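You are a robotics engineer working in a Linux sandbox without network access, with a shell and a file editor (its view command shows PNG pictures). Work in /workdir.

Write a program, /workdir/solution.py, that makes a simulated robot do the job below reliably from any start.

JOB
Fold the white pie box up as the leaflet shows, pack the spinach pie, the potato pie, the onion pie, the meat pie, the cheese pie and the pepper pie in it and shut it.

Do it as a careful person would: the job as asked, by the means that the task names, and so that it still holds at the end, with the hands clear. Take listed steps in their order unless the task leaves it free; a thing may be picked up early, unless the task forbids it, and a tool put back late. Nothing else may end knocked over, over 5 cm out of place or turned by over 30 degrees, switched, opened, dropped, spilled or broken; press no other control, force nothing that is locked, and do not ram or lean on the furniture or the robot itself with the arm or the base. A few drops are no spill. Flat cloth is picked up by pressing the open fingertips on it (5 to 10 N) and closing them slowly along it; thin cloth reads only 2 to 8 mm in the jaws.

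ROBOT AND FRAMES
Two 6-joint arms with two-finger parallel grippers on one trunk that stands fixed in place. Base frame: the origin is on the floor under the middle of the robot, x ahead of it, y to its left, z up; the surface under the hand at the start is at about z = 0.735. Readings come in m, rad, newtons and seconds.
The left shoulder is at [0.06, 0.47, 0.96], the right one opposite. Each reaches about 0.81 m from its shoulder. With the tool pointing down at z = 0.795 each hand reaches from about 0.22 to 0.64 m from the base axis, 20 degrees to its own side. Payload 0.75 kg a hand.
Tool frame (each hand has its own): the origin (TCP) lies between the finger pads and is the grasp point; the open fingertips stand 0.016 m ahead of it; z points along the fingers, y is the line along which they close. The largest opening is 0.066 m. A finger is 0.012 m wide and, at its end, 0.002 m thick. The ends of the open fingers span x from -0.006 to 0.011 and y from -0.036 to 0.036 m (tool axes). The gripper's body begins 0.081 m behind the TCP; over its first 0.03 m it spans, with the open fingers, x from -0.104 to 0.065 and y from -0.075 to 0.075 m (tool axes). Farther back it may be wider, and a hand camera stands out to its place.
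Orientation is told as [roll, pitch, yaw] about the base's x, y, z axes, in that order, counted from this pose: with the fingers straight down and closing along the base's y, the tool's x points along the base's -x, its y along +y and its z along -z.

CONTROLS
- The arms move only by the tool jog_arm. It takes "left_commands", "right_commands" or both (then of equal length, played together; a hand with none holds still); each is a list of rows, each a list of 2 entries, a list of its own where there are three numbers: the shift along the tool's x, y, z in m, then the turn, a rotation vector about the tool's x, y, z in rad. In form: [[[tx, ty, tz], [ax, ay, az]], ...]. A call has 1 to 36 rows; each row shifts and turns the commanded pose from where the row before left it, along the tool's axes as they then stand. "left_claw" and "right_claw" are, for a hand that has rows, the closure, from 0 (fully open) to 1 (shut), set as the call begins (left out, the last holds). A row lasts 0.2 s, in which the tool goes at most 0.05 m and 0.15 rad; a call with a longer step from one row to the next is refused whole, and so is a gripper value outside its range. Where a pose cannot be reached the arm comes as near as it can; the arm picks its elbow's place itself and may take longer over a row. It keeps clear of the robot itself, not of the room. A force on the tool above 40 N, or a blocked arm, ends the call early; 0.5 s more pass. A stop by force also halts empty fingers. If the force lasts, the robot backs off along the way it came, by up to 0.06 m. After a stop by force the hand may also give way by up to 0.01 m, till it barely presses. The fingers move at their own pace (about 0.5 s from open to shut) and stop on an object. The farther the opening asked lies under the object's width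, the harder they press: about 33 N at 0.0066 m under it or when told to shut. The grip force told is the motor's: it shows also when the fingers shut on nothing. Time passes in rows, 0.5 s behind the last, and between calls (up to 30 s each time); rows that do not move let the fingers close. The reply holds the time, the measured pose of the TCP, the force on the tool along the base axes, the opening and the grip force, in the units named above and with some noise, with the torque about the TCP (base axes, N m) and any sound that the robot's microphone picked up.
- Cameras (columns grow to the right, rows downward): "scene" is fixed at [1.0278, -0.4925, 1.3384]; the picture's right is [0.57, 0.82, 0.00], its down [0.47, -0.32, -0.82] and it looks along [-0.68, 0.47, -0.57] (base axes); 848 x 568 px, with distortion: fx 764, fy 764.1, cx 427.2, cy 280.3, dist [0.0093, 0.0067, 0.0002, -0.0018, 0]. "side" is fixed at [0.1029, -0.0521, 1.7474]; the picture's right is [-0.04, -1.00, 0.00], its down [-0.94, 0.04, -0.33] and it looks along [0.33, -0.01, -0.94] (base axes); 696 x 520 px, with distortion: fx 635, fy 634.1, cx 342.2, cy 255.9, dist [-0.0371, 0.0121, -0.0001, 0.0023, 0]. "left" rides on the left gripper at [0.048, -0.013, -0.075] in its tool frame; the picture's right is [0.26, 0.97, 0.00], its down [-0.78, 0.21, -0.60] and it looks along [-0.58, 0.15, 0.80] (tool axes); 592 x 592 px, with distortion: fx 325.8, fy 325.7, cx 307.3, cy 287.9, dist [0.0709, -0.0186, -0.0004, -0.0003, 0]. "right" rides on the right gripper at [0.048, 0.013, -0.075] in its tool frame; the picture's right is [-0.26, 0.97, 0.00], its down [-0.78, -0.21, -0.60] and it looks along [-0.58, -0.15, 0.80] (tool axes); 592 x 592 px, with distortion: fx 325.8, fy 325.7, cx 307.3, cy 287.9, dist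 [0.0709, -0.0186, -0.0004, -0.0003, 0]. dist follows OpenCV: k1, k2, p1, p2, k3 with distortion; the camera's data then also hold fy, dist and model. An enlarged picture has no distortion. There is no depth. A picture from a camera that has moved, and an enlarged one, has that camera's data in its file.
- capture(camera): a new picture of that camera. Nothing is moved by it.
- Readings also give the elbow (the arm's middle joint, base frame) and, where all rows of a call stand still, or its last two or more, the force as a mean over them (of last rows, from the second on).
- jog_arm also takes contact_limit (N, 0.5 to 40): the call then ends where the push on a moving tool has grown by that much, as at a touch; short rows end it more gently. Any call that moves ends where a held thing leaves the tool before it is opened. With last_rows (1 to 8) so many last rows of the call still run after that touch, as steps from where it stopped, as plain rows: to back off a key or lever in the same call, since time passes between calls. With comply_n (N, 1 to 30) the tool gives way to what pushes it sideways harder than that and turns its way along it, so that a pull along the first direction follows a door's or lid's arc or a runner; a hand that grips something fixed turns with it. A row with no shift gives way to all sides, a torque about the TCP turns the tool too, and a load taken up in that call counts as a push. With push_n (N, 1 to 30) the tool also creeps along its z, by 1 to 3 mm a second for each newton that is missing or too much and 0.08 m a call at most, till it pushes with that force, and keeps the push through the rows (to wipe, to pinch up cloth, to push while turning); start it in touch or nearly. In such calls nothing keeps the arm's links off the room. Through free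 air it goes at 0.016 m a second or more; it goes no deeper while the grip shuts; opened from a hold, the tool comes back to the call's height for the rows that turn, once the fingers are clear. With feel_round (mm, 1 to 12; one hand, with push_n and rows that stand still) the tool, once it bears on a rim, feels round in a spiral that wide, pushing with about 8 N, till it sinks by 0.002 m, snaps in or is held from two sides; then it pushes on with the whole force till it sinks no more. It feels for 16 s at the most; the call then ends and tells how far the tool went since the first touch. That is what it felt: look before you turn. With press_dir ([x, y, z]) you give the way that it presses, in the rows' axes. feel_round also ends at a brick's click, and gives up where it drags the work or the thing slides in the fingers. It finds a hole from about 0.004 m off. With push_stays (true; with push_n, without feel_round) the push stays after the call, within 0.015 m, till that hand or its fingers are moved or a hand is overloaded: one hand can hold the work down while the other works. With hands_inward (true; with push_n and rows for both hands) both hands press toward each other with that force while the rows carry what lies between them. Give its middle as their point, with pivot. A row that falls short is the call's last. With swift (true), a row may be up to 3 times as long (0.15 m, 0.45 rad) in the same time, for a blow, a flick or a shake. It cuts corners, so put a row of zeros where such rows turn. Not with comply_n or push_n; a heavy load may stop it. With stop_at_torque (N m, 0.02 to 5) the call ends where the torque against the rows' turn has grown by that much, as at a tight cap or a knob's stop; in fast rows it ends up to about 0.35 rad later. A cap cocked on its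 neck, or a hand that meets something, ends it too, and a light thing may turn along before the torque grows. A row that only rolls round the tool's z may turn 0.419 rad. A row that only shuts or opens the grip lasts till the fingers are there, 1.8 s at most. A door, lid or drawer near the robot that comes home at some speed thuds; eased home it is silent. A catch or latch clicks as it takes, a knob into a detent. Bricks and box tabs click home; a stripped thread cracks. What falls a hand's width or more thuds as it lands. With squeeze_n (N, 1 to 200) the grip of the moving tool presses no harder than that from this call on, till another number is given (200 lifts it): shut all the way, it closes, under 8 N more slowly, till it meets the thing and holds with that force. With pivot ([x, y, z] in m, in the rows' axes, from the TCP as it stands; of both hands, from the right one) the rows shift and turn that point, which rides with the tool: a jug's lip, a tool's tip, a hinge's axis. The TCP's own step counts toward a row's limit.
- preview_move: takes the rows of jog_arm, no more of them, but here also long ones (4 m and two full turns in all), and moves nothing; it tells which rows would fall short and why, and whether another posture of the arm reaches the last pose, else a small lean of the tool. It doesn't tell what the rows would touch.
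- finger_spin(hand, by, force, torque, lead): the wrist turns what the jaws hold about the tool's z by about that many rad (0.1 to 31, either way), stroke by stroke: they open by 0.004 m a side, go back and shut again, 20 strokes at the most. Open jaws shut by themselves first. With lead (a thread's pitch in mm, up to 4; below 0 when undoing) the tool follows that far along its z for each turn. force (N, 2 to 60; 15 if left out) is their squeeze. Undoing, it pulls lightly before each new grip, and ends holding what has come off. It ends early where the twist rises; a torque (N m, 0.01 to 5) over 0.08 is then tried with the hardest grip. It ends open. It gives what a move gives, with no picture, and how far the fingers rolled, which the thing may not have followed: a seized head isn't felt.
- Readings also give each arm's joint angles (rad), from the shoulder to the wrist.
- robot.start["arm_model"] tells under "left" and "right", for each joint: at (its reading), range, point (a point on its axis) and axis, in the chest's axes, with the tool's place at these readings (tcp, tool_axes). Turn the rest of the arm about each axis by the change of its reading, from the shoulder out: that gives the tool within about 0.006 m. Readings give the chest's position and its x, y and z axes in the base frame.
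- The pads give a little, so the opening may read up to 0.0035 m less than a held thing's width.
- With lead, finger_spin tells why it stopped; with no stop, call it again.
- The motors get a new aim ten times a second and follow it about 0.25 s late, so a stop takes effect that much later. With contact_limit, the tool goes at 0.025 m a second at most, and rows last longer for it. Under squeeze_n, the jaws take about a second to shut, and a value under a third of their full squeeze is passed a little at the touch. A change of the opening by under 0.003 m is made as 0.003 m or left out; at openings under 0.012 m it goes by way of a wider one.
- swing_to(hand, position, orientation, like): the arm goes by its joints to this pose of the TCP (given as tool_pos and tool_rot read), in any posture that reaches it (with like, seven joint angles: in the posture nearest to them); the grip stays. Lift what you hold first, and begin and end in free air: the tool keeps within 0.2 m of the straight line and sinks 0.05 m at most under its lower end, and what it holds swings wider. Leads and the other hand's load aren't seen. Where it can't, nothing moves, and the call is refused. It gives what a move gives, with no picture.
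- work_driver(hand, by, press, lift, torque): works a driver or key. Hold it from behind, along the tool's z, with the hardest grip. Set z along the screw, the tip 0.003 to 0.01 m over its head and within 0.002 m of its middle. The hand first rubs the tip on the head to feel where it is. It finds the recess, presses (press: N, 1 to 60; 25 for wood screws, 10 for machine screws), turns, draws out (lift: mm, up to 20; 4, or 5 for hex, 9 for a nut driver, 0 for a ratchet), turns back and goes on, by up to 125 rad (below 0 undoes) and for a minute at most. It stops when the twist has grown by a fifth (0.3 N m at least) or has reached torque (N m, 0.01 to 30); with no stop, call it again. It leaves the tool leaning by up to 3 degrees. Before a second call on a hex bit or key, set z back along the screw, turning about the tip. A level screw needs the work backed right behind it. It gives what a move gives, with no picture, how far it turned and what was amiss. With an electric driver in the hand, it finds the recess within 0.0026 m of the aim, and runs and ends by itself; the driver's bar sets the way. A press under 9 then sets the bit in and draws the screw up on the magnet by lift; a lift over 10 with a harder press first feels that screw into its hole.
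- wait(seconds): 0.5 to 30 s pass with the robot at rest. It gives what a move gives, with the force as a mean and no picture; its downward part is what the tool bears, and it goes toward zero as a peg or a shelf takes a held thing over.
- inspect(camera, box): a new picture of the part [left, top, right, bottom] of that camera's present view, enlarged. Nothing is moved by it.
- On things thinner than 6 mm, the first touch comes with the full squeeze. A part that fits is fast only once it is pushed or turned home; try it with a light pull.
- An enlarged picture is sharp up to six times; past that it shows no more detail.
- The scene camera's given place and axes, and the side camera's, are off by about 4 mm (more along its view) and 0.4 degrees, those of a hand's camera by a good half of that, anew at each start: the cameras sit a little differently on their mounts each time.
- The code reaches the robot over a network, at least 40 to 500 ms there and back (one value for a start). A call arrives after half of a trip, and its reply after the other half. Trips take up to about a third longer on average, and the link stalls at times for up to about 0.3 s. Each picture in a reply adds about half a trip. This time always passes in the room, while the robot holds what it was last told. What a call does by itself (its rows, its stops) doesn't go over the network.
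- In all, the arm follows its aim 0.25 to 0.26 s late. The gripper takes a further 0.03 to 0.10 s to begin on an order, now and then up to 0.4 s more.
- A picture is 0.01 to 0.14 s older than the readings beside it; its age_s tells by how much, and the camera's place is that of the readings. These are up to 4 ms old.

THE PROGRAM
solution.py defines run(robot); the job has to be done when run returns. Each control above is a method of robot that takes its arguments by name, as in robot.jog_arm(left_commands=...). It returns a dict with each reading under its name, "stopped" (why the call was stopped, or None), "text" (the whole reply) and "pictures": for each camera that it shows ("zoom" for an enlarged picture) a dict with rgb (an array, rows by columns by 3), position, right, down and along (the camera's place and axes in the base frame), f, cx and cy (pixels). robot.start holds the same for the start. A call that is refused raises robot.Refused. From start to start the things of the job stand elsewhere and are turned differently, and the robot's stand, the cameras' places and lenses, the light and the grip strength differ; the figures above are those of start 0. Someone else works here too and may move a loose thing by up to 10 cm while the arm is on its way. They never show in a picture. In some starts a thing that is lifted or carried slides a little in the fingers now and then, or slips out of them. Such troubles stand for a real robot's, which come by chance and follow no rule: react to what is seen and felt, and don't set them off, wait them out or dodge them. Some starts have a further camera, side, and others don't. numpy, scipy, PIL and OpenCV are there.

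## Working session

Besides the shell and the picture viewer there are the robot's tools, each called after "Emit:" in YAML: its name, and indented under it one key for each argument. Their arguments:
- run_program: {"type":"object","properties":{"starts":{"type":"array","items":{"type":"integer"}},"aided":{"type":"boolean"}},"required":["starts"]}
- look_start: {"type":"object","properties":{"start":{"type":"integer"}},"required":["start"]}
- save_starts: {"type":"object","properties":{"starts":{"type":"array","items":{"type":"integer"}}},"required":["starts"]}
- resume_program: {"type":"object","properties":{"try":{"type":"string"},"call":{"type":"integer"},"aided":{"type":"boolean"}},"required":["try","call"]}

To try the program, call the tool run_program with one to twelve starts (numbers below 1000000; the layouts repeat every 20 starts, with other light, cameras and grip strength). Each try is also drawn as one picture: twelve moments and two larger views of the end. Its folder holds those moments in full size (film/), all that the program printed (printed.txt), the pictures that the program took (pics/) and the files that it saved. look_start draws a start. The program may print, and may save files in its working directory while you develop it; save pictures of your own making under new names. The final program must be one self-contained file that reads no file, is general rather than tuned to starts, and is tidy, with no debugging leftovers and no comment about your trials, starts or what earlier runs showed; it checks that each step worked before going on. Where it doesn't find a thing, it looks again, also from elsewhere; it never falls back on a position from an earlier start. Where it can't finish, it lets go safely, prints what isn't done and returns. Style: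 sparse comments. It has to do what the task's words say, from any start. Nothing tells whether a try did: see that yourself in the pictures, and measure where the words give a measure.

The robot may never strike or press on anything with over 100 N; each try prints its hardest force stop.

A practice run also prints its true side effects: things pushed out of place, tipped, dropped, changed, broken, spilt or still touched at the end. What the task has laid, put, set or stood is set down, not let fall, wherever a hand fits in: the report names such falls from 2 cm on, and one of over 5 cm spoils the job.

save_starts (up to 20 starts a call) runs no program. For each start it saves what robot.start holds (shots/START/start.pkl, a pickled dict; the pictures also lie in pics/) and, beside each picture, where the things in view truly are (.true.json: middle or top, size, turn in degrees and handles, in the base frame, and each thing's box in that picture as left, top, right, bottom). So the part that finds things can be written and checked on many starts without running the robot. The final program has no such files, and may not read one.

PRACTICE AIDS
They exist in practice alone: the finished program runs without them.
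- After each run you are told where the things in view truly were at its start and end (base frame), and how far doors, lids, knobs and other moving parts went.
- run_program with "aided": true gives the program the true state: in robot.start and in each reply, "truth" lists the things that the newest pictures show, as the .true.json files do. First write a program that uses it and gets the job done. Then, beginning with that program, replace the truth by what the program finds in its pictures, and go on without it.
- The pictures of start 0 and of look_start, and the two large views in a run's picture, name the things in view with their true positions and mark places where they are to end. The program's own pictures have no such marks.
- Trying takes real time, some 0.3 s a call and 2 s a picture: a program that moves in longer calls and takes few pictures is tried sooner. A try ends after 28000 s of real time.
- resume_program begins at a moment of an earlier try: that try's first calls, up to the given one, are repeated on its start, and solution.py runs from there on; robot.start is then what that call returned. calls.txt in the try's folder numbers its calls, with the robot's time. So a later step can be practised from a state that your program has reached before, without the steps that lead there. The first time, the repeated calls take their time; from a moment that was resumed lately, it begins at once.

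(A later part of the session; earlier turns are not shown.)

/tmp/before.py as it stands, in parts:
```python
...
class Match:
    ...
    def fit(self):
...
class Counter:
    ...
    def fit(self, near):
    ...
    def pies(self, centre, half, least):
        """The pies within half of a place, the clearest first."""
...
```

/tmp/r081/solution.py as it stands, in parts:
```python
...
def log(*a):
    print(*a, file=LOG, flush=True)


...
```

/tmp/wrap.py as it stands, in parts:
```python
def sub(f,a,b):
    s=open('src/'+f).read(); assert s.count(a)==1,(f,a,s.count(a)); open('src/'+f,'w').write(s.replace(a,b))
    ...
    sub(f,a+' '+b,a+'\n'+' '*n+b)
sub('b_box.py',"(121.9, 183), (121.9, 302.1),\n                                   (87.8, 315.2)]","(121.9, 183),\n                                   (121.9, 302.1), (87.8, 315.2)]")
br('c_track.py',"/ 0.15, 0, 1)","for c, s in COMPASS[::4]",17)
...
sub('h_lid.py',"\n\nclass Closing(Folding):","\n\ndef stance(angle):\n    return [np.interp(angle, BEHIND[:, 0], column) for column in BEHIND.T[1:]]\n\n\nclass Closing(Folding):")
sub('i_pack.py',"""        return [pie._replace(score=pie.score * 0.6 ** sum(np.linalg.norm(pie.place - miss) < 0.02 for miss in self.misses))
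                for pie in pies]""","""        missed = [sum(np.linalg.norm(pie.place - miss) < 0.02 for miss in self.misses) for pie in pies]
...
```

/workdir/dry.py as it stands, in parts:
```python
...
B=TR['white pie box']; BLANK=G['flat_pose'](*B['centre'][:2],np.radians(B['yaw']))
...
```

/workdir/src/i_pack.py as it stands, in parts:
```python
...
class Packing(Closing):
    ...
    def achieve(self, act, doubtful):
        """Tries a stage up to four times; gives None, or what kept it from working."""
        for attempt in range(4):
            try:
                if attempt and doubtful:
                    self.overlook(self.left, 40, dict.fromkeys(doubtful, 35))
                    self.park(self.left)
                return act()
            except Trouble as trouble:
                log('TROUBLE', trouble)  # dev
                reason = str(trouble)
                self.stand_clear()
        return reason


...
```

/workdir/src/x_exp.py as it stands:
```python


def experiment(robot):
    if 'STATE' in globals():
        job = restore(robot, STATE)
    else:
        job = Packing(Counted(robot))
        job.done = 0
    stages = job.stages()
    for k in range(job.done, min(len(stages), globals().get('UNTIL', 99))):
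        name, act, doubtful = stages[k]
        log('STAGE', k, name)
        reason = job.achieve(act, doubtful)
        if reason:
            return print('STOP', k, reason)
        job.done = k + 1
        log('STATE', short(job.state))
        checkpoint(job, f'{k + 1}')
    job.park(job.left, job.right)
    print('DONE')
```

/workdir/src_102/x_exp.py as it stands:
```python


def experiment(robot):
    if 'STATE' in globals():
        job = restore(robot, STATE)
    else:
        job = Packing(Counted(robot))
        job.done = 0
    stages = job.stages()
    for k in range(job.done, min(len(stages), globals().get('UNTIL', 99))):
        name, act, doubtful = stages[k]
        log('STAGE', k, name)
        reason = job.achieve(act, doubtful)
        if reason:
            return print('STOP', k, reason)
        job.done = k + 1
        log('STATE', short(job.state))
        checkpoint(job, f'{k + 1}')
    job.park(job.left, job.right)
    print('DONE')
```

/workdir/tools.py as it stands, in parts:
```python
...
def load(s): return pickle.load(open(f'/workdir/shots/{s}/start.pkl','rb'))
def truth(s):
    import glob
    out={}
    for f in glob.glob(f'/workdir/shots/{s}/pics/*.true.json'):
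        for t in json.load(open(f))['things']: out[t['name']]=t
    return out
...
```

```bash
cd /workdir && python3 - <<'E'
exec(open('/tmp/wrap.py').read().split("sub('b_box")[0])
sub('i_pack.py',"""            except Trouble as trouble:
                log('TROUBLE', trouble)  # dev
                reason""","""            except (Trouble, self.rig.robot.Refused, ValueError, cv2.error) as trouble:
                log('TROUBLE', trouble)  # dev
                reason""")
E
cat dry.py; ls shots | head -30
```

```text
# kinematic dry run: python3 dry.py [shot]
import os,sys,pickle,numpy as np
sys.path.insert(0,'/workdir'); import clear,tools
os.makedirs('/tmp/dry',exist_ok=True); os.chdir('/tmp/dry')
SHOT=int(sys.argv[1]) if len(sys.argv)>1 else 0
src=open('/workdir/solution.py').read()
G={'__name__':'sol'}; exec(compile(src,'solution.py','exec'),G)
TR=tools.truth(SHOT)
class Refused(Exception): pass
class Fake:
    Refused=Refused; start=tools.load(SHOT); n=0; rows=0; pics=0; op={}
    def reply(self,text=''):
        r={'t':0,'text':text,'stopped':None,'pictures':{**self.start['pictures'],'zoom':self.start['pictures']['scene']}}
        for a in JOB.rig.arms:
            T=a.chain.fk(a.q_goal); q=np.zeros(7); q[a.chain.keep]=a.q_goal
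            r[a.name+'_tool_pos']=T[:3,3]; r[a.name+'_tool_rot']=G['Rot'].from_matrix(T[:3,:3]@G['DOWN']).as_euler('xyz')
            r[a.name+'_joint angles']=q; r[a.name+'_opening']=self.op.get(a.name,a.opening)
            r[a.name+'_ft_force']=np.zeros(3); r[a.name+'_grip_force']=2; r[a.name+'_wrist_torque']=np.zeros(3)
        return r
    def jog_arm(self,**k):
        self.n+=1; self.rows+=max(len(k.get(h+'_commands',[])) for h in('left','right'))
        for h in('left','right'):
            if h+'_claw' in k: self.op[h]=0.066*(1-k[h+'_claw']) if k[h+'_claw']<1 else {2:0.04,40:0.008,12:0.008,6:0.015}.get(k.get('squeeze_n'),0.002)
        for a in JOB.rig.arms:
            if a.q_goal[2]<.6: print('ELBOW',a.name,a.q_goal.round(2),a.goal[:3,3].round(2))
        fr=sys._getframe(1); names=[]
        while fr: names.append(fr.f_code.co_name); fr=fr.f_back
        return self.reply('click, click' if 'click_tabs' in names and 'left_commands' in k and 'right_commands' in k else '')
    def swing_to(self,**k):
        self.n+=1; a=getattr(JOB,k['hand']); a.q_goal=np.array(k['like'])[a.chain.keep]; return self.reply()
    def wait(self,**k): self.n+=1; return self.reply()
    def capture(self,**k): self.n+=1; self.pics+=1; return self.reply()
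    inspect=capture
P=G['Packing']; _i=P.__init__
def init(self,robot):
    global JOB
    _i(self,robot); JOB=self
P.__init__=init
_r=G['restore']
def restore(robot,text):
    global JOB
    JOB=_r(robot,text); return JOB
G['restore']=restore
def quiet(*a,**k):
    if a and a[0] in('TROUBLE','STAGE'): print('#',*a)
for name in('checkpoint','peek','log_pies'): G[name]=lambda *a,**k:None
G['log']=quiet
B=TR['white pie box']; BLANK=G['flat_pose'](*B['centre'][:2],np.radians(B['yaw']))
G['find_blank']=lambda v:BLANK; G['fit_flat']=lambda v,C:(C,(np.zeros((99,3)),0,0),1); G['fit_mount']=lambda v,m,o:sys._getframe(1).f_locals['arm'].mount
G['Survey'].add=lambda *a:True; G['Survey'].solve=lambda *a:np.zeros(1); G['Survey'].weed=lambda *a:7
G['Job'].calibrate_fixed=lambda *a:None
G['table_edge']=lambda *a:float(os.environ.get('EDGE',0.415))
def look(self,*a,**k): f.n+=3; f.pics+=3
G['Job'].look=look
PIES={k[:-4]:[np.array(t['centre'][:2]),t['yaw']] for k,t in TR.items() if k.endswith(' pie')}
class Counter:
    def __init__(s,*a): pass
    def make(s,k): return G['Pie'](k,G['PIES'][k][0],PIES[k][0],G['PIE_FOOT'],PIES[k][1],1.0,s)
    def pies(s,c,half,least): return [s.make(k) for k in PIES if np.abs(PIES[k][0]-c).max()<half]
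    def fit(s,c): s.__class__.last=min(PIES,key=lambda k:np.linalg.norm(PIES[k][0]-c)); return s.make(s.last)
    def clutter(s,xy): return np.mean([np.linalg.norm(xy[0]-p[0],axis=1)<.027 for p in PIES.values()])*6
G['Counter']=Counter
_s=P.set_down
def set_down(self,goal): _s(self,goal); PIES[Counter.last][0]=G['apply'](goal,G['PIE_GRIP'])[:2]
P.set_down=set_down
_m=G['Job'].move
def move(self,*ch,**k):
    global MOVE
    MOVE=(dict(self.state),ch); r=_m(self,*ch,**k); MOVE=None; return r
MOVE=None; G['Job'].move=move
_p=G['Rig'].play
def play(self,joints,claws=None,*a,**k):
    n=max(len(q) for q in joints.values()); worst={}
    ops={m:(0.066*(1-claws[m]) if claws and m in claws else m.opening) for m in self.arms}
    prev={m:m.q_goal for m in self.arms}; jump=0
    fr=sys._getframe(1); where=[]
    while fr and fr.f_code.co_name!='<module>':
        if fr.f_code.co_name not in('follow','go','settle','move'): where.append((fr.f_code.co_name,fr.f_lineno))
        fr=fr.f_back
    swing=where[0][0]=='swing'
    for i in range(n):
        qs={m:(joints[m][min(i,len(joints[m])-1)] if m in joints else m.q_goal) for m in self.arms}
        jump=max(jump,*[np.abs(qs[m]-prev[m]).max() for m in qs]); prev=qs
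        st=JOB.state if not MOVE else G['between'](MOVE[0],MOVE[1][0],(i+1)/n) if len(MOVE[1])==1 else None
        for key,v in clear.check(G,JOB,qs,ops,st if JOB.state['x'] else None,joints if swing else ()).items(): worst[key]=min(worst.get(key,9),v)
    bad={key:round(v*1000) for key,v in worst.items() if v<float(os.environ.get('GAP',0.011))}
    if jump>0.3: bad['jump']=round(jump,2)
    if bad: print('tight',' '.join(f'{a}:{b}' for a,b in [w for w in where if w[0] not in('swing','grip','shut_')][:3]),bad)
    return _p(self,joints,claws,*a,**k)
G['Rig'].play=play
f=Fake(); G['experiment'](f); print('dry ok',f.n,'calls',f.rows,'rows',f.pics,'pics')
0
1
10
11
12
13
14
15
16
17
18
19
2
3
4
5
6
7
8
9
```

```bash
cd /workdir && sed -e "s|src=open('/workdir/solution.py').read()|src=open(os.environ['SRC']).read()|" -e "s|        self.n+=1; self.rows+=|        H.update(repr(sorted(k.items())).encode()); self.n+=1; self.rows+=|" -e "s|^TR=tools.truth(SHOT)|import hashlib; H=hashlib.md5(); TR=tools.truth(SHOT)|" -e "s|f.pics,'pics')|f.pics,'pics',H.hexdigest())|" dry.py > /tmp/dry_h.py
cat src_102/[a-w]_*.py src/x_dev.py src/x_exp.py > /tmp/old_dev.py; cat src/[a-w]_*.py src/x_dev.py src/x_exp.py > /tmp/new_dev.py
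for s in 0 7; do (SRC=/tmp/old_dev.py python3 /tmp/dry_h.py $s | tail -1) & (SRC=/tmp/new_dev.py python3 /tmp/dry_h.py $s | tail -1); wait; done
./final.sh
cat > /tmp/eq.py <<'E'
import sys,numpy as np
sys.path.insert(0,'/workdir'); import tools
for f in('/tmp/before.py','/workdir/solution.py'):
    G={'__name__':'s'}; exec(open(f).read(),G)
    out=[]
    for s in(0,5):
        st=tools.load(s); B=tools.truth(s)['white pie box']
        v=G['View'](st['pictures']['scene'])
        state={**dict.fromkeys((*G['POSE_KEYS'],*G['FOLDS']),0.0),'x':B['centre'][0]+.004,'y':B['centre'][1],'yaw':B['yaw']}
        si=[G['Sight'](v,v.T,(.004,.007))]
        m=G['Match'](si,G['search_table'](si,state),G['spreads'](state,{'lip':12})).fit()
        r=G['View'](st['pictures']['right'])
        p=G['Counter'](r,r.T).pies(np.array([.45,-.28]),.2,.2)
        out.append((round(m.share,6),round(m.state['x'],7),round(m.state['lip'],4),[(q.name,round(float(q.score),5)) for q in p]))
    print(out)
E
python3 /tmp/eq.py
```

```text
dry ok 519 calls 2687 rows 178 pics 809ecd36a33060c1e2bf08671535eedd
dry ok 519 calls 2687 rows 178 pics 809ecd36a33060c1e2bf08671535eedd
dry ok 518 calls 2679 rows 178 pics ce412aebfbb1bee45919c06e05368563
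dry ok 518 calls 2679 rows 178 pics ce412aebfbb1bee45919c06e05368563
 1968 11736 96785 solution.py
[(np.float64(0.964387), np.float64(0.3840673), np.float64(0.0843), [('meat', 0.86485), ('potato', 0.68631), ('spinach', 0.67965), ('pepper', 0.52219), ('cheese', 0.45673), ('potato', 0.31783)]), (np.float64(0.966588), np.float64(0.3507865), np.float64(-0.8889), [('onion', 0.89403), ('pepper', 0.88076), ('cheese', 0.60123)])]
[(np.float64(0.964387), np.float64(0.3840673), np.float64(0.0843), [('meat', 0.86485), ('potato', 0.68631), ('spinach', 0.67965), ('pepper', 0.52219), ('cheese', 0.45673), ('potato', 0.31783)]), (np.float64(0.966588), np.float64(0.3507865), np.float64(-0.8889), [('onion', 0.89403), ('pepper', 0.88076), ('cheese', 0.60123)])]
```

```bash
cd /workdir && cp -r src src_103 && cp solution.py final_103.py && grep -n 'log\b\|log_\|peek\|truth\|open(' solution.py | grep -v 'np.log\|logr' ; tail -15 solution.py
```

```text
                self.stand_clear()
        return reason


def run(robot):
    job = Packing(robot)
    stages = job.stages()
    for number, (_, act, doubtful) in enumerate(stages):
        reason = job.achieve(act, doubtful)
        if reason:
            print(f'Stopped, as {reason}. Not done: {", ".join(name for name, _, _ in stages[number:])}.')
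            return
    with suppress(Trouble):
        job.park(job.left, job.right)
    print('The box is folded, packed and shut.')
```

Emit:
run_program:
  starts: [312,313,314,315,316,317,318,319,320,321,322,323]
  aided: false

```text
start 312: the program ran to its end; ended at 1120 s after 569 calls; force stops 0; side effects: none; picture: runs/103_start312/film.png
truly, at the start (base frame, m): white pie box middle [0.427, 0.042, 0.736], turned -21.0 degrees; spinach pie middle [0.407, -0.245, 0.75], turned -100.0 degrees; white pie box inside top [0.428, 0.044, 0.738], turned -21.0 degrees; potato pie middle [0.486, -0.251, 0.75], turned -91.0 degrees; onion pie middle [0.566, -0.256, 0.75], turned -82.0 degrees; meat pie middle [0.405, -0.326, 0.75], turned -100.0 degrees; cheese pie middle [0.485, -0.331, 0.75], turned -91.0 degrees; pepper pie middle [0.565, -0.336, 0.75], turned -82.0 degrees; white pie box left front ear middle [0.279, -0.03, 0.736], turned to 0.0 degrees (shut 90.0, open 0.0); white pie box left side middle [0.322, 0.083, 0.736], turned to 0.0 degrees (shut 90.0, open 0.0); white pie box front wall middle [0.385, -0.068, 0.736], turned to -0.0 degrees (shut 90.0, open 0.0); white pie box wall top middle [0.377, -0.091, 0.736], turned to 0.0 degrees (shut 90.0, open 0.0); white pie box inner wall middle [0.368, -0.114, 0.736], turned to 0.0 degrees (shut 90.0, open 0.0); bowl grommet middle [0.337, -0.45, 0.755], turned -90.0 degrees; pierced wind cover middle [0.432, -0.455, 0.77], turned -90.0 degrees; brass shaft sleeve middle [0.332, -0.53, 0.775], turned -90.0 degrees
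truly, at the end (base frame, m): white pie box middle [0.396, -0.009, 0.736], turned -1.0 degrees; spinach pie middle [0.36, 0.047, 0.749], turned -90.0 degrees; white pie box inside top [0.396, -0.007, 0.738], turned -1.0 degrees; potato pie middle [0.432, 0.046, 0.749], turned -91.0 degrees; onion pie middle [0.353, -0.013, 0.749], turned -28.0 degrees; meat pie middle [0.428, -0.012, 0.749], turned -90.0 degrees; cheese pie middle [0.429, -0.065, 0.749], turned -90.0 degrees; pepper pie middle [0.361, -0.067, 0.749], turned -2.0 degrees; bowl grommet middle [0.337, -0.45, 0.755], turned -90.0 degrees; pierced wind cover middle [0.432, -0.455, 0.77], turned -90.0 degrees; brass shaft sleeve middle [0.332, -0.53, 0.775], turned -90.0 degrees; baking tray middle [0.487, -0.291, 0.739], turned -94.0 degrees; white pie box wall top middle [0.394, -0.102, 0.78], turned to 80.8 degrees (shut 90.0, open 0.0); clay pipe bowl middle [0.412, -0.555, 0.772], turned -90.0 degrees; white pie box left front ear middle [0.331, -0.101, 0.757], turned to 89.6 degrees (shut 90.0, open 0.0); white pie box front wall middle [0.394, -0.105, 0.758], turned to 89.4 degrees (shut 90.0, open 0.0)
truly, parts that move: white pie box left front ear turns from 90 (shut) to 0 (open) degrees: 0 at the start, -9.5 to 145.2 on the way, 89.6 at the end; white pie box left side turns from 90 (shut) to 0 (open) degrees: 0 at the start, 0 to 140.6 on the way, 91.7 at the end; white pie box front wall turns from 90 (shut) to 0 (open) degrees: -0 at the start, -2.1 to 91.2 on the way, 89.4 at the end; white pie box wall top turns from 90 (shut) to 0 (open) degrees: 0 at the start, 0 to 97.7 on the way, 80.8 at the end; white pie box inner wall turns from 90 (shut) to 0 (open) degrees: 0 at the start, 0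 to 110 on the way, 98.1 at the end; white pie box left back ear turns from 90 (shut) to 0 (open) degrees: 0 at the start, -0.6 to 160.6 on the way, 92.5 at the end; white pie box back wall turns from 90 (shut) to 0 (open) degrees: -0 at the start, -3.5 to 90.6 on the way, 38.4 at the end; white pie box left lid wing turns from 90 (shut) to 0 (open) degrees: 0 at the start, 0 to 169.5 on the way, 97.1 at the end
The box is folded, packed and shut.

start 313: the program ran to its end; ended at 1060 s after 548 calls; force stops 0; side effects: none; picture: runs/103_start313/film.png
truly, at the start (base frame, m): white pie box middle [0.437, 0.024, 0.736], turned -1.0 degrees; spinach pie middle [0.407, -0.229, 0.75], turned -99.0 degrees; white pie box inside top [0.437, 0.026, 0.738], turned -1.0 degrees; potato pie middle [0.487, -0.234, 0.75], turned -90.0 degrees; onion pie middle [0.567, -0.239, 0.75], turned -81.0 degrees; meat pie middle [0.406, -0.31, 0.75], turned -99.0 degrees; cheese pie middle [0.486, -0.314, 0.75], turned -90.0 degrees; pepper pie middle [0.566, -0.319, 0.75], turned -81.0 degrees; white pie box left side middle [0.323, 0.027, 0.736], turned to 0.0 degrees (shut 90.0, open 0.0); bowl grommet middle [0.337, -0.45, 0.755], turned -90.0 degrees; white pie box left front ear middle [0.321, -0.093, 0.736], turned to -0.0 degrees (shut 90.0, open 0.0); pierced wind cover middle [0.432, -0.455, 0.77], turned -90.0 degrees; brass shaft sleeve middle [0.332, -0.53, 0.775], turned -90.0 degrees; white pie box left back ear middle [0.326, 0.144, 0.736], turned to 0.0 degrees (shut 90.0, open 0.0); baking tray middle [0.488, -0.274, 0.739], turned -93.0 degrees; white pie box front wall middle [0.434, -0.094, 0.736], turned to -0.0 degrees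 (shut 90.0, open 0.0)
truly, at the end (base frame, m): white pie box middle [0.4, -0.006, 0.736], turned 0.0 degrees; spinach pie middle [0.362, 0.046, 0.749], turned -90.0 degrees; white pie box inside top [0.4, -0.004, 0.738], turned 0.0 degrees; potato pie middle [0.436, 0.049, 0.749], turned -96.0 degrees; onion pie middle [0.361, -0.01, 0.749], turned -91.0 degrees; meat pie middle [0.432, -0.008, 0.749], turned -89.0 degrees; cheese pie middle [0.434, -0.061, 0.749], turned -89.0 degrees; pepper pie middle [0.364, -0.064, 0.749], turned -91.0 degrees; bowl grommet middle [0.337, -0.45, 0.755], turned -90.0 degrees; pierced wind cover middle [0.432, -0.455, 0.77], turned -90.0 degrees; brass shaft sleeve middle [0.332, -0.53, 0.775], turned -90.0 degrees; baking tray middle [0.488, -0.274, 0.739], turned -93.0 degrees; white pie box wall top middle [0.4, -0.099, 0.78], turned to 78.4 degrees (shut 90.0, open 0.0); white pie box left front ear middle [0.336, -0.099, 0.758], turned to 89.6 degrees (shut 90.0, open 0.0); clay pipe bowl middle [0.412, -0.555, 0.772], turned -90.0 degrees; white pie box front wall middle [0.4, -0.102, 0.758], turned to 89.5 degrees (shut 90.0, open 0.0)
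truly, parts that move: white pie box left side turns from 90 (shut) to 0 (open) degrees: 0 at the start, 0 to 140.8 on the way, 90.3 at the end; white pie box left front ear turns from 90 (shut) to 0 (open) degrees: -0 at the start, -9.9 to 146.9 on the way, 89.6 at the end; white pie box left back ear turns from 90 (shut) to 0 (open) degrees: 0 at the start, -1.5 to 160.2 on the way, 93.2 at the end; white pie box front wall turns from 90 (shut) to 0 (open) degrees: -0 at the start, -2.9 to 91.5 on the way, 89.5 at the end; white pie box inner wall turns from 90 (shut) to 0 (open) degrees: 0 at the start, 0 to 110.9 on the way, 100.5 at the end; white pie box back wall turns from 90 (shut) to 0 (open) degrees: -0 at the start, -4.6 to 90.7 on the way, 38.2 at the end; white pie box left lid wing turns from 90 (shut) to 0 (open) degrees: 0 at the start, 0 to 168.3 on the way, 95.1 at the end; white pie box lid turns from 90 (shut) to 0 (open) degrees: 0 at the start, -3.2 to 92.9 on the way, 92.9 at the end
The box is folded, packed and shut.

start 314: the program ran to its end; ended at 989 s after 546 calls; force stops 0; side effects: none; picture: runs/103_start314/film.png
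truly, at the start (base frame, m): white pie box middle [0.384, 0.065, 0.736], turned 3.0 degrees; spinach pie middle [0.324, -0.207, 0.75], turned -97.0 degrees; white pie box inside top [0.384, 0.067, 0.738], turned 3.0 degrees; potato pie middle [0.404, -0.209, 0.75], turned -88.0 degrees; onion pie middle [0.484, -0.212, 0.75], turned -79.0 degrees; meat pie middle [0.325, -0.287, 0.75], turned -97.0 degrees; cheese pie middle [0.405, -0.289, 0.75], turned -88.0 degrees; pepper pie middle [0.485, -0.291, 0.75], turned -79.0 degrees; white pie box left front ear middle [0.277, -0.06, 0.736], turned to 0.0 degrees (shut 90.0, open 0.0); white pie box left side middle [0.271, 0.06, 0.736], turned to 0.0 degrees (shut 90.0, open 0.0); white pie box front wall middle [0.39, -0.053, 0.736], turned to -0.0 degrees (shut 90.0, open 0.0); white pie box wall top middle [0.391, -0.078, 0.736], turned to 0.0 degrees (shut 90.0, open 0.0); white pie box inner wall middle [0.392, -0.102, 0.736], turned to 0.0 degrees (shut 90.0, open 0.0); pierced wind cover middle [0.382, -0.405, 0.77], turned -90.0 degrees; clay pipe bowl middle [0.362, -0.505, 0.772], turned -90.0 degrees; white pie box left back ear middle [0.265, 0.177, 0.736], turned to 0.0 degrees (shut 90.0, open 0.0)
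truly, at the end (base frame, m): white pie box middle [0.388, -0.009, 0.736], turned -1.0 degrees; spinach pie middle [0.352, 0.051, 0.749], turned -93.0 degrees; white pie box inside top [0.388, -0.007, 0.738], turned -1.0 degrees; potato pie middle [0.425, 0.046, 0.749], turned -94.0 degrees; onion pie middle [0.353, -0.009, 0.749], turned -92.0 degrees; meat pie middle [0.423, -0.007, 0.749], turned -93.0 degrees; cheese pie middle [0.422, -0.067, 0.749], turned -93.0 degrees; pepper pie middle [0.351, -0.068, 0.749], turned -91.0 degrees; pierced wind cover middle [0.382, -0.405, 0.77], turned -90.0 degrees; bowl grommet middle [0.287, -0.4, 0.755], turned -90.0 degrees; brass shaft sleeve middle [0.282, -0.48, 0.775], turned -90.0 degrees; baking tray middle [0.406, -0.249, 0.739], turned -91.0 degrees; clay pipe bowl middle [0.362, -0.505, 0.772], turned -90.0 degrees; white pie box wall top middle [0.386, -0.102, 0.78], turned to 78.8 degrees (shut 90.0, open 0.0); white pie box left front ear middle [0.322, -0.101, 0.758], turned to 89.5 degrees (shut 90.0, open 0.0); white pie box front wall middle [0.386, -0.106, 0.758], turned to 89.4 degrees (shut 90.0, open 0.0)
truly, parts that move: white pie box left front ear turns from 90 (shut) to 0 (open) degrees: 0 at the start, -10 to 150.1 on the way, 89.5 at the end; white pie box left side turns from 90 (shut) to 0 (open) degrees: 0 at the start, 0 to 140.8 on the way, 89.5 at the end; white pie box front wall turns from 90 (shut) to 0 (open) degrees: -0 at the start, -2.1 to 91.5 on the way, 89.4 at the end; white pie box wall top turns from 90 (shut) to 0 (open) degrees: 0 at the start, 0 to 89.2 on the way, 78.8 at the end; white pie box inner wall turns from 90 (shut) to 0 (open) degrees: 0 at the start, 0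 to 111.2 on the way, 100 at the end; white pie box left back ear turns from 90 (shut) to 0 (open) degrees: 0 at the start, -1.5 to 160.3 on the way, 93.1 at the end; white pie box back wall turns from 90 (shut) to 0 (open) degrees: -0 at the start, -4.8 to 90.7 on the way, 38.2 at the end; white pie box lid turns from 90 (shut) to 0 (open) degrees: 0 at the start, -2.9 to 92.1 on the way, 91.6 at the end
The box is folded, packed and shut.

start 315: the program ran to its end; ended at 1065 s after 550 calls; force stops 0; side effects: none; picture: runs/103_start315/film.png
truly, at the start (base frame, m): white pie box middle [0.481, 0.017, 0.736], turned -4.0 degrees; spinach pie middle [0.408, -0.245, 0.75], turned -94.0 degrees; white pie box inside top [0.481, 0.018, 0.738], turned -4.0 degrees; potato pie middle [0.488, -0.243, 0.75], turned -85.0 degrees; onion pie middle [0.568, -0.241, 0.75], turned -76.0 degrees; meat pie middle [0.414, -0.325, 0.75], turned -94.0 degrees; cheese pie middle [0.494, -0.323, 0.75], turned -85.0 degrees; pepper pie middle [0.574, -0.32, 0.75], turned -76.0 degrees; white pie box left side middle [0.368, 0.024, 0.736], turned to 0.0 degrees (shut 90.0, open 0.0); white pie box left front ear middle [0.36, -0.096, 0.736], turned to 0.0 degrees (shut 90.0, open 0.0); white pie box left back ear middle [0.376, 0.142, 0.736], turned to 0.0 degrees (shut 90.0, open 0.0); white pie box front wall middle [0.473, -0.101, 0.736], turned to -0.0 degrees (shut 90.0, open 0.0); white pie box wall top middle [0.472, -0.126, 0.736], turned to 0.0 degrees (shut 90.0, open 0.0); bowl grommet middle [0.337, -0.45, 0.755], turned -90.0 degrees; white pie box inner wall middle [0.47, -0.151, 0.736], turned to 0.0 degrees (shut 90.0, open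 0.0); brass shaft sleeve middle [0.332, -0.53, 0.775], turned -90.0 degrees
truly, at the end (base frame, m): white pie box middle [0.386, -0.012, 0.736], turned -1.0 degrees; spinach pie middle [0.354, 0.039, 0.749], turned -90.0 degrees; white pie box inside top [0.386, -0.01, 0.738], turned -1.0 degrees; potato pie middle [0.423, 0.044, 0.749], turned -90.0 degrees; onion pie middle [0.345, -0.015, 0.749], turned -30.0 degrees; meat pie middle [0.422, -0.013, 0.749], turned -89.0 degrees; cheese pie middle [0.422, -0.069, 0.749], turned -90.0 degrees; pepper pie middle [0.351, -0.07, 0.749], turned -1.0 degrees; bowl grommet middle [0.337, -0.45, 0.755], turned -90.0 degrees; pierced wind cover middle [0.432, -0.455, 0.77], turned -90.0 degrees; brass shaft sleeve middle [0.332, -0.53, 0.775], turned -90.0 degrees; baking tray middle [0.493, -0.283, 0.739], turned -88.0 degrees; white pie box wall top middle [0.384, -0.106, 0.78], turned to 81.2 degrees (shut 90.0, open 0.0); white pie box left front ear middle [0.32, -0.105, 0.758], turned to 89.5 degrees (shut 90.0, open 0.0); white pie box front wall middle [0.384, -0.109, 0.758], turned to 89.4 degrees (shut 90.0, open 0.0); clay pipe bowl middle [0.412, -0.555, 0.772], turned -90.0 degrees
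truly, parts that move: white pie box left side turns from 90 (shut) to 0 (open) degrees: 0 at the start, 0 to 140.9 on the way, 89.6 at the end; white pie box left front ear turns from 90 (shut) to 0 (open) degrees: 0 at the start, -10.2 to 147.5 on the way, 89.5 at the end; white pie box left back ear turns from 90 (shut) to 0 (open) degrees: 0 at the start, -1.5 to 161.9 on the way, 94.4 at the end; white pie box front wall turns from 90 (shut) to 0 (open) degrees: -0 at the start, -0.4 to 91.1 on the way, 89.4 at the end; white pie box wall top turns from 90 (shut) to 0 (open) degrees: 0 at the start, 0 to 98 on the way, 81.2 at the end; white pie box inner wall turns from 90 (shut) to 0 (open) degrees: 0 at the start, 0 to 109.7 on the way, 97.8 at the end; white pie box back wall turns from 90 (shut) to 0 (open) degrees: -0 at the start, -4.6 to 90.8 on the way, 38.5 at the end; white pie box left lid wing turns from 90 (shut) to 0 (open) degrees: 0 at the start, 0 to 165.4 on the way, 92.5 at the end
The box is folded, packed and shut.

start 316: the program ran to its end; ended at 963 s after 548 calls; force stops 0; side effects: none; picture: runs/103_start316/film.png
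truly, at the start (base frame, m): white pie box middle [0.497, 0.028, 0.736], turned -12.0 degrees; spinach pie middle [0.359, -0.248, 0.75], turned -97.0 degrees; white pie box inside top [0.498, 0.029, 0.738], turned -12.0 degrees; potato pie middle [0.438, -0.25, 0.75], turned -88.0 degrees; onion pie middle [0.519, -0.251, 0.75], turned -79.0 degrees; meat pie middle [0.361, -0.329, 0.75], turned -97.0 degrees; cheese pie middle [0.441, -0.33, 0.75], turned -88.0 degrees; pepper pie middle [0.521, -0.33, 0.75], turned -79.0 degrees; white pie box left front ear middle [0.361, -0.066, 0.736], turned to 0.0 degrees (shut 90.0, open 0.0); white pie box left side middle [0.387, 0.052, 0.736], turned to 0.0 degrees (shut 90.0, open 0.0); white pie box front wall middle [0.472, -0.088, 0.736], turned to -0.0 degrees (shut 90.0, open 0.0); white pie box left back ear middle [0.412, 0.167, 0.736], turned to 0.0 degrees (shut 90.0, open 0.0); white pie box wall top middle [0.467, -0.112, 0.736], turned to 0.0 degrees (shut 90.0, open 0.0); white pie box inner wall middle [0.462, -0.136, 0.736], turned to 0.0 degrees (shut 90.0, open 0.0); baking tray middle [0.442, -0.29, 0.739], turned -91.0 degrees; bowl grommet middle [0.337, -0.45, 0.755], turned -90.0 degrees
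truly, at the end (base frame, m): white pie box middle [0.388, -0.006, 0.736], turned 0.0 degrees; spinach pie middle [0.354, 0.046, 0.749], turned -92.0 degrees; white pie box inside top [0.388, -0.005, 0.738], turned 0.0 degrees; potato pie middle [0.424, 0.046, 0.749], turned -93.0 degrees; onion pie middle [0.351, -0.007, 0.749], turned -88.0 degrees; meat pie middle [0.421, -0.005, 0.749], turned -91.0 degrees; cheese pie middle [0.424, -0.059, 0.749], turned -92.0 degrees; pepper pie middle [0.35, -0.067, 0.749], turned -89.0 degrees; bowl grommet middle [0.337, -0.45, 0.755], turned -90.0 degrees; baking tray middle [0.442, -0.29, 0.739], turned -91.0 degrees; pierced wind cover middle [0.432, -0.455, 0.77], turned -90.0 degrees; brass shaft sleeve middle [0.332, -0.53, 0.775], turned -90.0 degrees; white pie box wall top middle [0.387, -0.1, 0.78], turned to 79.5 degrees (shut 90.0, open 0.0); clay pipe bowl middle [0.412, -0.555, 0.772], turned -90.0 degrees; white pie box left front ear middle [0.323, -0.099, 0.757], turned to 89.6 degrees (shut 90.0, open 0.0); white pie box front wall middle [0.387, -0.103, 0.758], turned to 89.4 degrees (shut 90.0, open 0.0)
truly, parts that move: white pie box left front ear turns from 90 (shut) to 0 (open) degrees: 0 at the start, -9.5 to 149.5 on the way, 89.6 at the end; white pie box left side turns from 90 (shut) to 0 (open) degrees: 0 at the start, 0 to 140.6 on the way, 91.3 at the end; white pie box front wall turns from 90 (shut) to 0 (open) degrees: -0 at the start, -0.4 to 91.4 on the way, 89.4 at the end; white pie box left back ear turns from 90 (shut) to 0 (open) degrees: 0 at the start, -1.2 to 161.7 on the way, 93.9 at the end; white pie box wall top turns from 90 (shut) to 0 (open) degrees: 0 at the start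, 0 to 90.6 on the way, 79.5 at the end; white pie box inner wall turns from 90 (shut) to 0 (open) degrees: 0 at the start, 0 to 110.7 on the way, 99.4 at the end; white pie box back wall turns from 90 (shut) to 0 (open) degrees: -0 at the start, -3.9 to 89.3 on the way, 37.8 at the end; white pie box left lid wing turns from 90 (shut) to 0 (open) degrees: 0 at the start, 0 to 166.3 on the way, 90.2 at the end
The box is folded, packed and shut.

start 317: the program ran to its end; ended at 939 s after 562 calls; force stops 0; side effects: none; picture: runs/103_start317/film.png
truly, at the start (base frame, m): white pie box middle [0.437, 0.036, 0.736], turned 23.0 degrees; spinach pie middle [0.403, -0.239, 0.75], turned -98.0 degrees; white pie box inside top [0.437, 0.038, 0.738], turned 23.0 degrees; potato pie middle [0.483, -0.242, 0.75], turned -89.0 degrees; onion pie middle [0.563, -0.246, 0.75], turned -80.0 degrees; meat pie middle [0.403, -0.319, 0.75], turned -98.0 degrees; cheese pie middle [0.483, -0.322, 0.75], turned -89.0 degrees; pepper pie middle [0.563, -0.326, 0.75], turned -80.0 degrees; pierced wind cover middle [0.432, -0.455, 0.77], turned -90.0 degrees; bowl grommet middle [0.337, -0.45, 0.755], turned -90.0 degrees; white pie box left side middle [0.333, -0.008, 0.736], turned to 0.0 degrees (shut 90.0, open 0.0); brass shaft sleeve middle [0.332, -0.53, 0.775], turned -90.0 degrees; clay pipe bowl middle [0.412, -0.555, 0.772], turned -90.0 degrees; white pie box left front ear middle [0.379, -0.119, 0.736], turned to 0.0 degrees (shut 90.0, open 0.0); white pie box left back ear middle [0.288, 0.101, 0.736], turned to 0.0 degrees (shut 90.0, open 0.0); white pie box front wall middle [0.483, -0.073, 0.736], turned to -0.0 degrees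 (shut 90.0, open 0.0)
truly, at the end (base frame, m): white pie box middle [0.393, -0.008, 0.736], turned 0.0 degrees; spinach pie middle [0.356, 0.048, 0.749], turned -89.0 degrees; white pie box inside top [0.393, -0.006, 0.738], turned 0.0 degrees; potato pie middle [0.429, 0.049, 0.749], turned -91.0 degrees; onion pie middle [0.351, -0.014, 0.749], turned -29.0 degrees; meat pie middle [0.426, -0.01, 0.749], turned -89.0 degrees; cheese pie middle [0.428, -0.063, 0.749], turned -89.0 degrees; pepper pie middle [0.355, -0.068, 0.749], turned -90.0 degrees; bowl grommet middle [0.337, -0.45, 0.755], turned -90.0 degrees; pierced wind cover middle [0.432, -0.455, 0.77], turned -90.0 degrees; baking tray middle [0.485, -0.283, 0.739], turned -92.0 degrees; brass shaft sleeve middle [0.332, -0.53, 0.775], turned -90.0 degrees; white pie box wall top middle [0.393, -0.101, 0.78], turned to 78.8 degrees (shut 90.0, open 0.0); white pie box left front ear middle [0.329, -0.101, 0.758], turned to 89.5 degrees (shut 90.0, open 0.0); white pie box front wall middle [0.393, -0.105, 0.758], turned to 89.4 degrees (shut 90.0, open 0.0); clay pipe bowl middle [0.412, -0.555, 0.772], turned -90.0 degrees
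truly, parts that move: white pie box left side turns from 90 (shut) to 0 (open) degrees: 0 at the start, 0 to 139.8 on the way, 89.4 at the end; white pie box left front ear turns from 90 (shut) to 0 (open) degrees: 0 at the start, -7.7 to 144.3 on the way, 89.5 at the end; white pie box left back ear turns from 90 (shut) to 0 (open) degrees: 0 at the start, -0.6 to 161.7 on the way, 92.2 at the end; white pie box front wall turns from 90 (shut) to 0 (open) degrees: -0 at the start, -2.6 to 91.5 on the way, 89.4 at the end; white pie box wall top turns from 90 (shut) to 0 (open) degrees: 0 at the start, 0 to 83.2 on the way, 78.8 at the end; white pie box inner wall turns from 90 (shut) to 0 (open) degrees: 0 at the start, -0.1 to 111.5 on the way, 100.1 at the end; white pie box back wall turns from 90 (shut) to 0 (open) degrees: -0 at the start, -2.7 to 90.7 on the way, 37.6 at the end; white pie box right side turns from 90 (shut) to 0 (open) degrees: 0 at the start, 0 to 138.3 on the way, 88.6 at the end
The box is folded, packed and shut.

start 318: the program ran to its end; ended at 1120 s after 581 calls; force stops 0; side effects: none; picture: runs/103_start318/film.png
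truly, at the start (base frame, m): white pie box middle [0.424, 0.072, 0.736], turned -14.0 degrees; spinach pie middle [0.289, -0.256, 0.75], turned -91.0 degrees; white pie box inside top [0.424, 0.074, 0.738], turned -14.0 degrees; potato pie middle [0.368, -0.25, 0.75], turned -82.0 degrees; onion pie middle [0.448, -0.244, 0.75], turned -73.0 degrees; meat pie middle [0.299, -0.336, 0.75], turned -91.0 degrees; cheese pie middle [0.378, -0.329, 0.75], turned -82.0 degrees; pepper pie middle [0.458, -0.323, 0.75], turned -73.0 degrees; white pie box left front ear middle [0.286, -0.018, 0.736], turned to -0.0 degrees (shut 90.0, open 0.0); white pie box wall top middle [0.39, -0.067, 0.736], turned to 0.0 degrees (shut 90.0, open 0.0); white pie box front wall middle [0.396, -0.043, 0.736], turned to -0.0 degrees (shut 90.0, open 0.0); white pie box inner wall middle [0.384, -0.091, 0.736], turned to 0.0 degrees (shut 90.0, open 0.0); white pie box left side middle [0.314, 0.099, 0.736], turned to 0.0 degrees (shut 90.0, open 0.0); white pie box right front ear middle [0.505, -0.071, 0.736], turned to -0.0 degrees (shut 90.0, open 0.0); pierced wind cover middle [0.382, -0.455, 0.77], turned -90.0 degrees; clay pipe bowl middle [0.362, -0.555, 0.772], turned -90.0 degrees
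truly, at the end (base frame, m): white pie box middle [0.38, -0.008, 0.736], turned 0.0 degrees; spinach pie middle [0.344, 0.048, 0.749], turned -92.0 degrees; white pie box inside top [0.38, -0.006, 0.738], turned 0.0 degrees; potato pie middle [0.418, 0.048, 0.749], turned -92.0 degrees; onion pie middle [0.34, -0.015, 0.749], turned -28.0 degrees; meat pie middle [0.415, -0.008, 0.749], turned -91.0 degrees; cheese pie middle [0.417, -0.061, 0.749], turned -91.0 degrees; pepper pie middle [0.346, -0.068, 0.749], turned -89.0 degrees; baking tray middle [0.375, -0.29, 0.739], turned -85.0 degrees; pierced wind cover middle [0.382, -0.455, 0.77], turned -90.0 degrees; bowl grommet middle [0.287, -0.45, 0.755], turned -90.0 degrees; brass shaft sleeve middle [0.282, -0.53, 0.775], turned -90.0 degrees; white pie box wall top middle [0.381, -0.102, 0.78], turned to 80.3 degrees (shut 90.0, open 0.0); clay pipe bowl middle [0.362, -0.555, 0.772], turned -90.0 degrees; white pie box front wall middle [0.381, -0.105, 0.758], turned to 89.4 degrees (shut 90.0, open 0.0); white pie box inner wall middle [0.381, -0.098, 0.76], turned to 98.6 degrees (shut 90.0, open 0.0)
truly, parts that move: white pie box left front ear turns from 90 (shut) to 0 (open) degrees: -0 at the start, -9.6 to 148.5 on the way, 89.6 at the end; white pie box wall top turns from 90 (shut) to 0 (open) degrees: 0 at the start, 0 to 98.3 on the way, 80.3 at the end; white pie box front wall turns from 90 (shut) to 0 (open) degrees: -0 at the start, -0.4 to 91.1 on the way, 89.4 at the end; white pie box inner wall turns from 90 (shut) to 0 (open) degrees: 0 at the start, 0 to 110.5 on the way, 98.6 at the end; white pie box left side turns from 90 (shut) to 0 (open) degrees: 0 at the start, 0 to 140.6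 on the way, 90.1 at the end; white pie box right front ear turns from 90 (shut) to 0 (open) degrees: -0 at the start, -10.3 to 142.5 on the way, 89.5 at the end; white pie box left back ear turns from 90 (shut) to 0 (open) degrees: 0 at the start, -0.6 to 162.2 on the way, 91.1 at the end; white pie box back wall turns from 90 (shut) to 0 (open) degrees: -0 at the start, -3.2 to 90.8 on the way, 87.1 at the end
The box is folded, packed and shut.

start 319: the program ran to its end; ended at 1224 s after 614 calls; force stops 1, the hardest at 40 N; side effects: none; picture: runs/103_start319/film.png
truly, at the start (base frame, m): white pie box middle [0.389, 0.064, 0.736], turned 6.0 degrees; spinach pie middle [0.385, -0.241, 0.75], turned -100.0 degrees; white pie box inside top [0.388, 0.066, 0.738], turned 6.0 degrees; potato pie middle [0.464, -0.247, 0.75], turned -91.0 degrees; onion pie middle [0.544, -0.253, 0.75], turned -82.0 degrees; meat pie middle [0.383, -0.322, 0.75], turned -100.0 degrees; cheese pie middle [0.463, -0.327, 0.75], turned -91.0 degrees; pepper pie middle [0.542, -0.333, 0.75], turned -82.0 degrees; white pie box left front ear middle [0.289, -0.068, 0.736], turned to -0.0 degrees (shut 90.0, open 0.0); white pie box left side middle [0.276, 0.052, 0.736], turned to 0.0 degrees (shut 90.0, open 0.0); white pie box front wall middle [0.401, -0.054, 0.736], turned to -0.0 degrees (shut 90.0, open 0.0); white pie box wall top middle [0.404, -0.079, 0.736], turned to 0.0 degrees (shut 90.0, open 0.0); pierced wind cover middle [0.432, -0.455, 0.77], turned -90.0 degrees; white pie box inner wall middle [0.406, -0.103, 0.736], turned to 0.0 degrees (shut 90.0, open 0.0); bowl grommet middle [0.337, -0.45, 0.755], turned -90.0 degrees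; brass shaft sleeve middle [0.332, -0.53, 0.775], turned -90.0 degrees
truly, at the end (base frame, m): white pie box middle [0.397, -0.008, 0.736], turned 0.0 degrees; spinach pie middle [0.361, 0.045, 0.749], turned -90.0 degrees; white pie box inside top [0.397, -0.007, 0.738], turned 0.0 degrees; potato pie middle [0.433, 0.048, 0.749], turned -90.0 degrees; onion pie middle [0.36, -0.011, 0.749], turned -91.0 degrees; meat pie middle [0.433, -0.01, 0.749], turned -88.0 degrees; cheese pie middle [0.432, -0.062, 0.749], turned -91.0 degrees; pepper pie middle [0.362, -0.068, 0.749], turned -91.0 degrees; bowl grommet middle [0.337, -0.45, 0.755], turned -90.0 degrees; pierced wind cover middle [0.432, -0.455, 0.77], turned -90.0 degrees; baking tray middle [0.465, -0.288, 0.739], turned -94.0 degrees; brass shaft sleeve middle [0.332, -0.53, 0.775], turned -90.0 degrees; white pie box wall top middle [0.397, -0.102, 0.78], turned to 81.4 degrees (shut 90.0, open 0.0); white pie box left front ear middle [0.333, -0.102, 0.758], turned to 89.5 degrees (shut 90.0, open 0.0); white pie box front wall middle [0.397, -0.105, 0.758], turned to 89.4 degrees (shut 90.0, open 0.0); clay pipe bowl middle [0.412, -0.555, 0.772], turned -90.0 degrees
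truly, parts that move: white pie box left front ear turns from 90 (shut) to 0 (open) degrees: -0 at the start, -10.2 to 148.1 on the way, 89.5 at the end; white pie box left side turns from 90 (shut) to 0 (open) degrees: 0 at the start, 0 to 140.9 on the way, 89.4 at the end; white pie box front wall turns from 90 (shut) to 0 (open) degrees: -0 at the start, -0.4 to 91.3 on the way, 89.4 at the end; white pie box wall top turns from 90 (shut) to 0 (open) degrees: 0 at the start, 0 to 97.5 on the way, 81.4 at the end; white pie box inner wall turns from 90 (shut) to 0 (open) degrees: 0 at the start, 0 to 110.3 on the way, 97.5 at the end; white pie box left back ear turns from 90 (shut) to 0 (open) degrees: 0 at the start, -0.6 to 158.7 on the way, 92.2 at the end; white pie box back wall turns from 90 (shut) to 0 (open) degrees: -0 at the start, -8.5 to 90.7 on the way, 89.9 at the end; white pie box left lid wing turns from 90 (shut) to 0 (open) degrees: 0 at the start, 0 to 172 on the way, 99.5 at the end
The box is folded, packed and shut.

start 320: the program ran to its end; ended at 1205 s after 567 calls; force stops 0; side effects: none; picture: runs/103_start320/film.png
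truly, at the start (base frame, m): white pie box middle [0.386, 0.025, 0.736], turned -16.0 degrees; spinach pie middle [0.39, -0.237, 0.75], turned -92.0 degrees; white pie box inside top [0.387, 0.027, 0.738], turned -16.0 degrees; potato pie middle [0.469, -0.232, 0.75], turned -83.0 degrees; onion pie middle [0.549, -0.227, 0.75], turned -74.0 degrees; meat pie middle [0.398, -0.317, 0.75], turned -92.0 degrees; cheese pie middle [0.478, -0.312, 0.75], turned -83.0 degrees; pepper pie middle [0.558, -0.306, 0.75], turned -74.0 degrees; bowl grommet middle [0.337, -0.45, 0.755], turned -90.0 degrees; pierced wind cover middle [0.432, -0.455, 0.77], turned -90.0 degrees; white pie box front wall middle [0.355, -0.089, 0.736], turned to -0.0 degrees (shut 90.0, open 0.0); white pie box left side middle [0.277, 0.056, 0.736], turned to 0.0 degrees (shut 90.0, open 0.0); white pie box wall top middle [0.348, -0.113, 0.736], turned to 0.0 degrees (shut 90.0, open 0.0); brass shaft sleeve middle [0.332, -0.53, 0.775], turned -90.0 degrees; baking tray middle [0.476, -0.272, 0.739], turned -86.0 degrees; white pie box left front ear middle [0.245, -0.06, 0.736], turned to 0.0 degrees (shut 90.0, open 0.0)
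truly, at the end (base frame, m): white pie box middle [0.387, -0.007, 0.736], turned 0.0 degrees; spinach pie middle [0.351, 0.046, 0.749], turned -88.0 degrees; white pie box inside top [0.387, -0.005, 0.738], turned 0.0 degrees; potato pie middle [0.422, 0.045, 0.749], turned -89.0 degrees; onion pie middle [0.345, -0.016, 0.749], turned -29.0 degrees; meat pie middle [0.423, -0.007, 0.749], turned -89.0 degrees; cheese pie middle [0.42, -0.063, 0.749], turned -89.0 degrees; pepper pie middle [0.352, -0.066, 0.749], turned -94.0 degrees; bowl grommet middle [0.337, -0.45, 0.755], turned -90.0 degrees; pierced wind cover middle [0.432, -0.455, 0.77], turned -90.0 degrees; baking tray middle [0.476, -0.272, 0.739], turned -86.0 degrees; brass shaft sleeve middle [0.332, -0.53, 0.775], turned -90.0 degrees; white pie box wall top middle [0.387, -0.1, 0.78], turned to 83.3 degrees (shut 90.0, open 0.0); white pie box left front ear middle [0.323, -0.1, 0.757], turned to 89.6 degrees (shut 90.0, open 0.0); white pie box front wall middle [0.387, -0.104, 0.758], turned to 89.4 degrees (shut 90.0, open 0.0); clay pipe bowl middle [0.412, -0.555, 0.772], turned -90.0 degrees
truly, parts that move: white pie box front wall turns from 90 (shut) to 0 (open) degrees: -0 at the start, -0.1 to 91 on the way, 89.4 at the end; white pie box left side turns from 90 (shut) to 0 (open) degrees: 0 at the start, 0 to 140.8 on the way, 91.4 at the end; white pie box wall top turns from 90 (shut) to 0 (open) degrees: 0 at the start, 0 to 98.2 on the way, 83.3 at the end; white pie box left front ear turns from 90 (shut) to 0 (open) degrees: 0 at the start, -9.9 to 151.8 on the way, 89.6 at the end; white pie box inner wall turns from 90 (shut) to 0 (open) degrees: 0 at the start, 0 to 109.8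 on the way, 95.7 at the end; white pie box right side turns from 90 (shut) to 0 (open) degrees: 0 at the start, 0 to 141.7 on the way, 89.5 at the end; white pie box right front ear turns from 90 (shut) to 0 (open) degrees: 0 at the start, -11.8 to 140.8 on the way, 89.5 at the end; white pie box back wall turns from 90 (shut) to 0 (open) degrees: -0 at the start, -3.2 to 90.7 on the way, 87.2 at the end
The box is folded, packed and shut.

start 321: the program ran to its end; ended at 1082 s after 566 calls; force stops 0; side effects: none; picture: runs/103_start321/film.png
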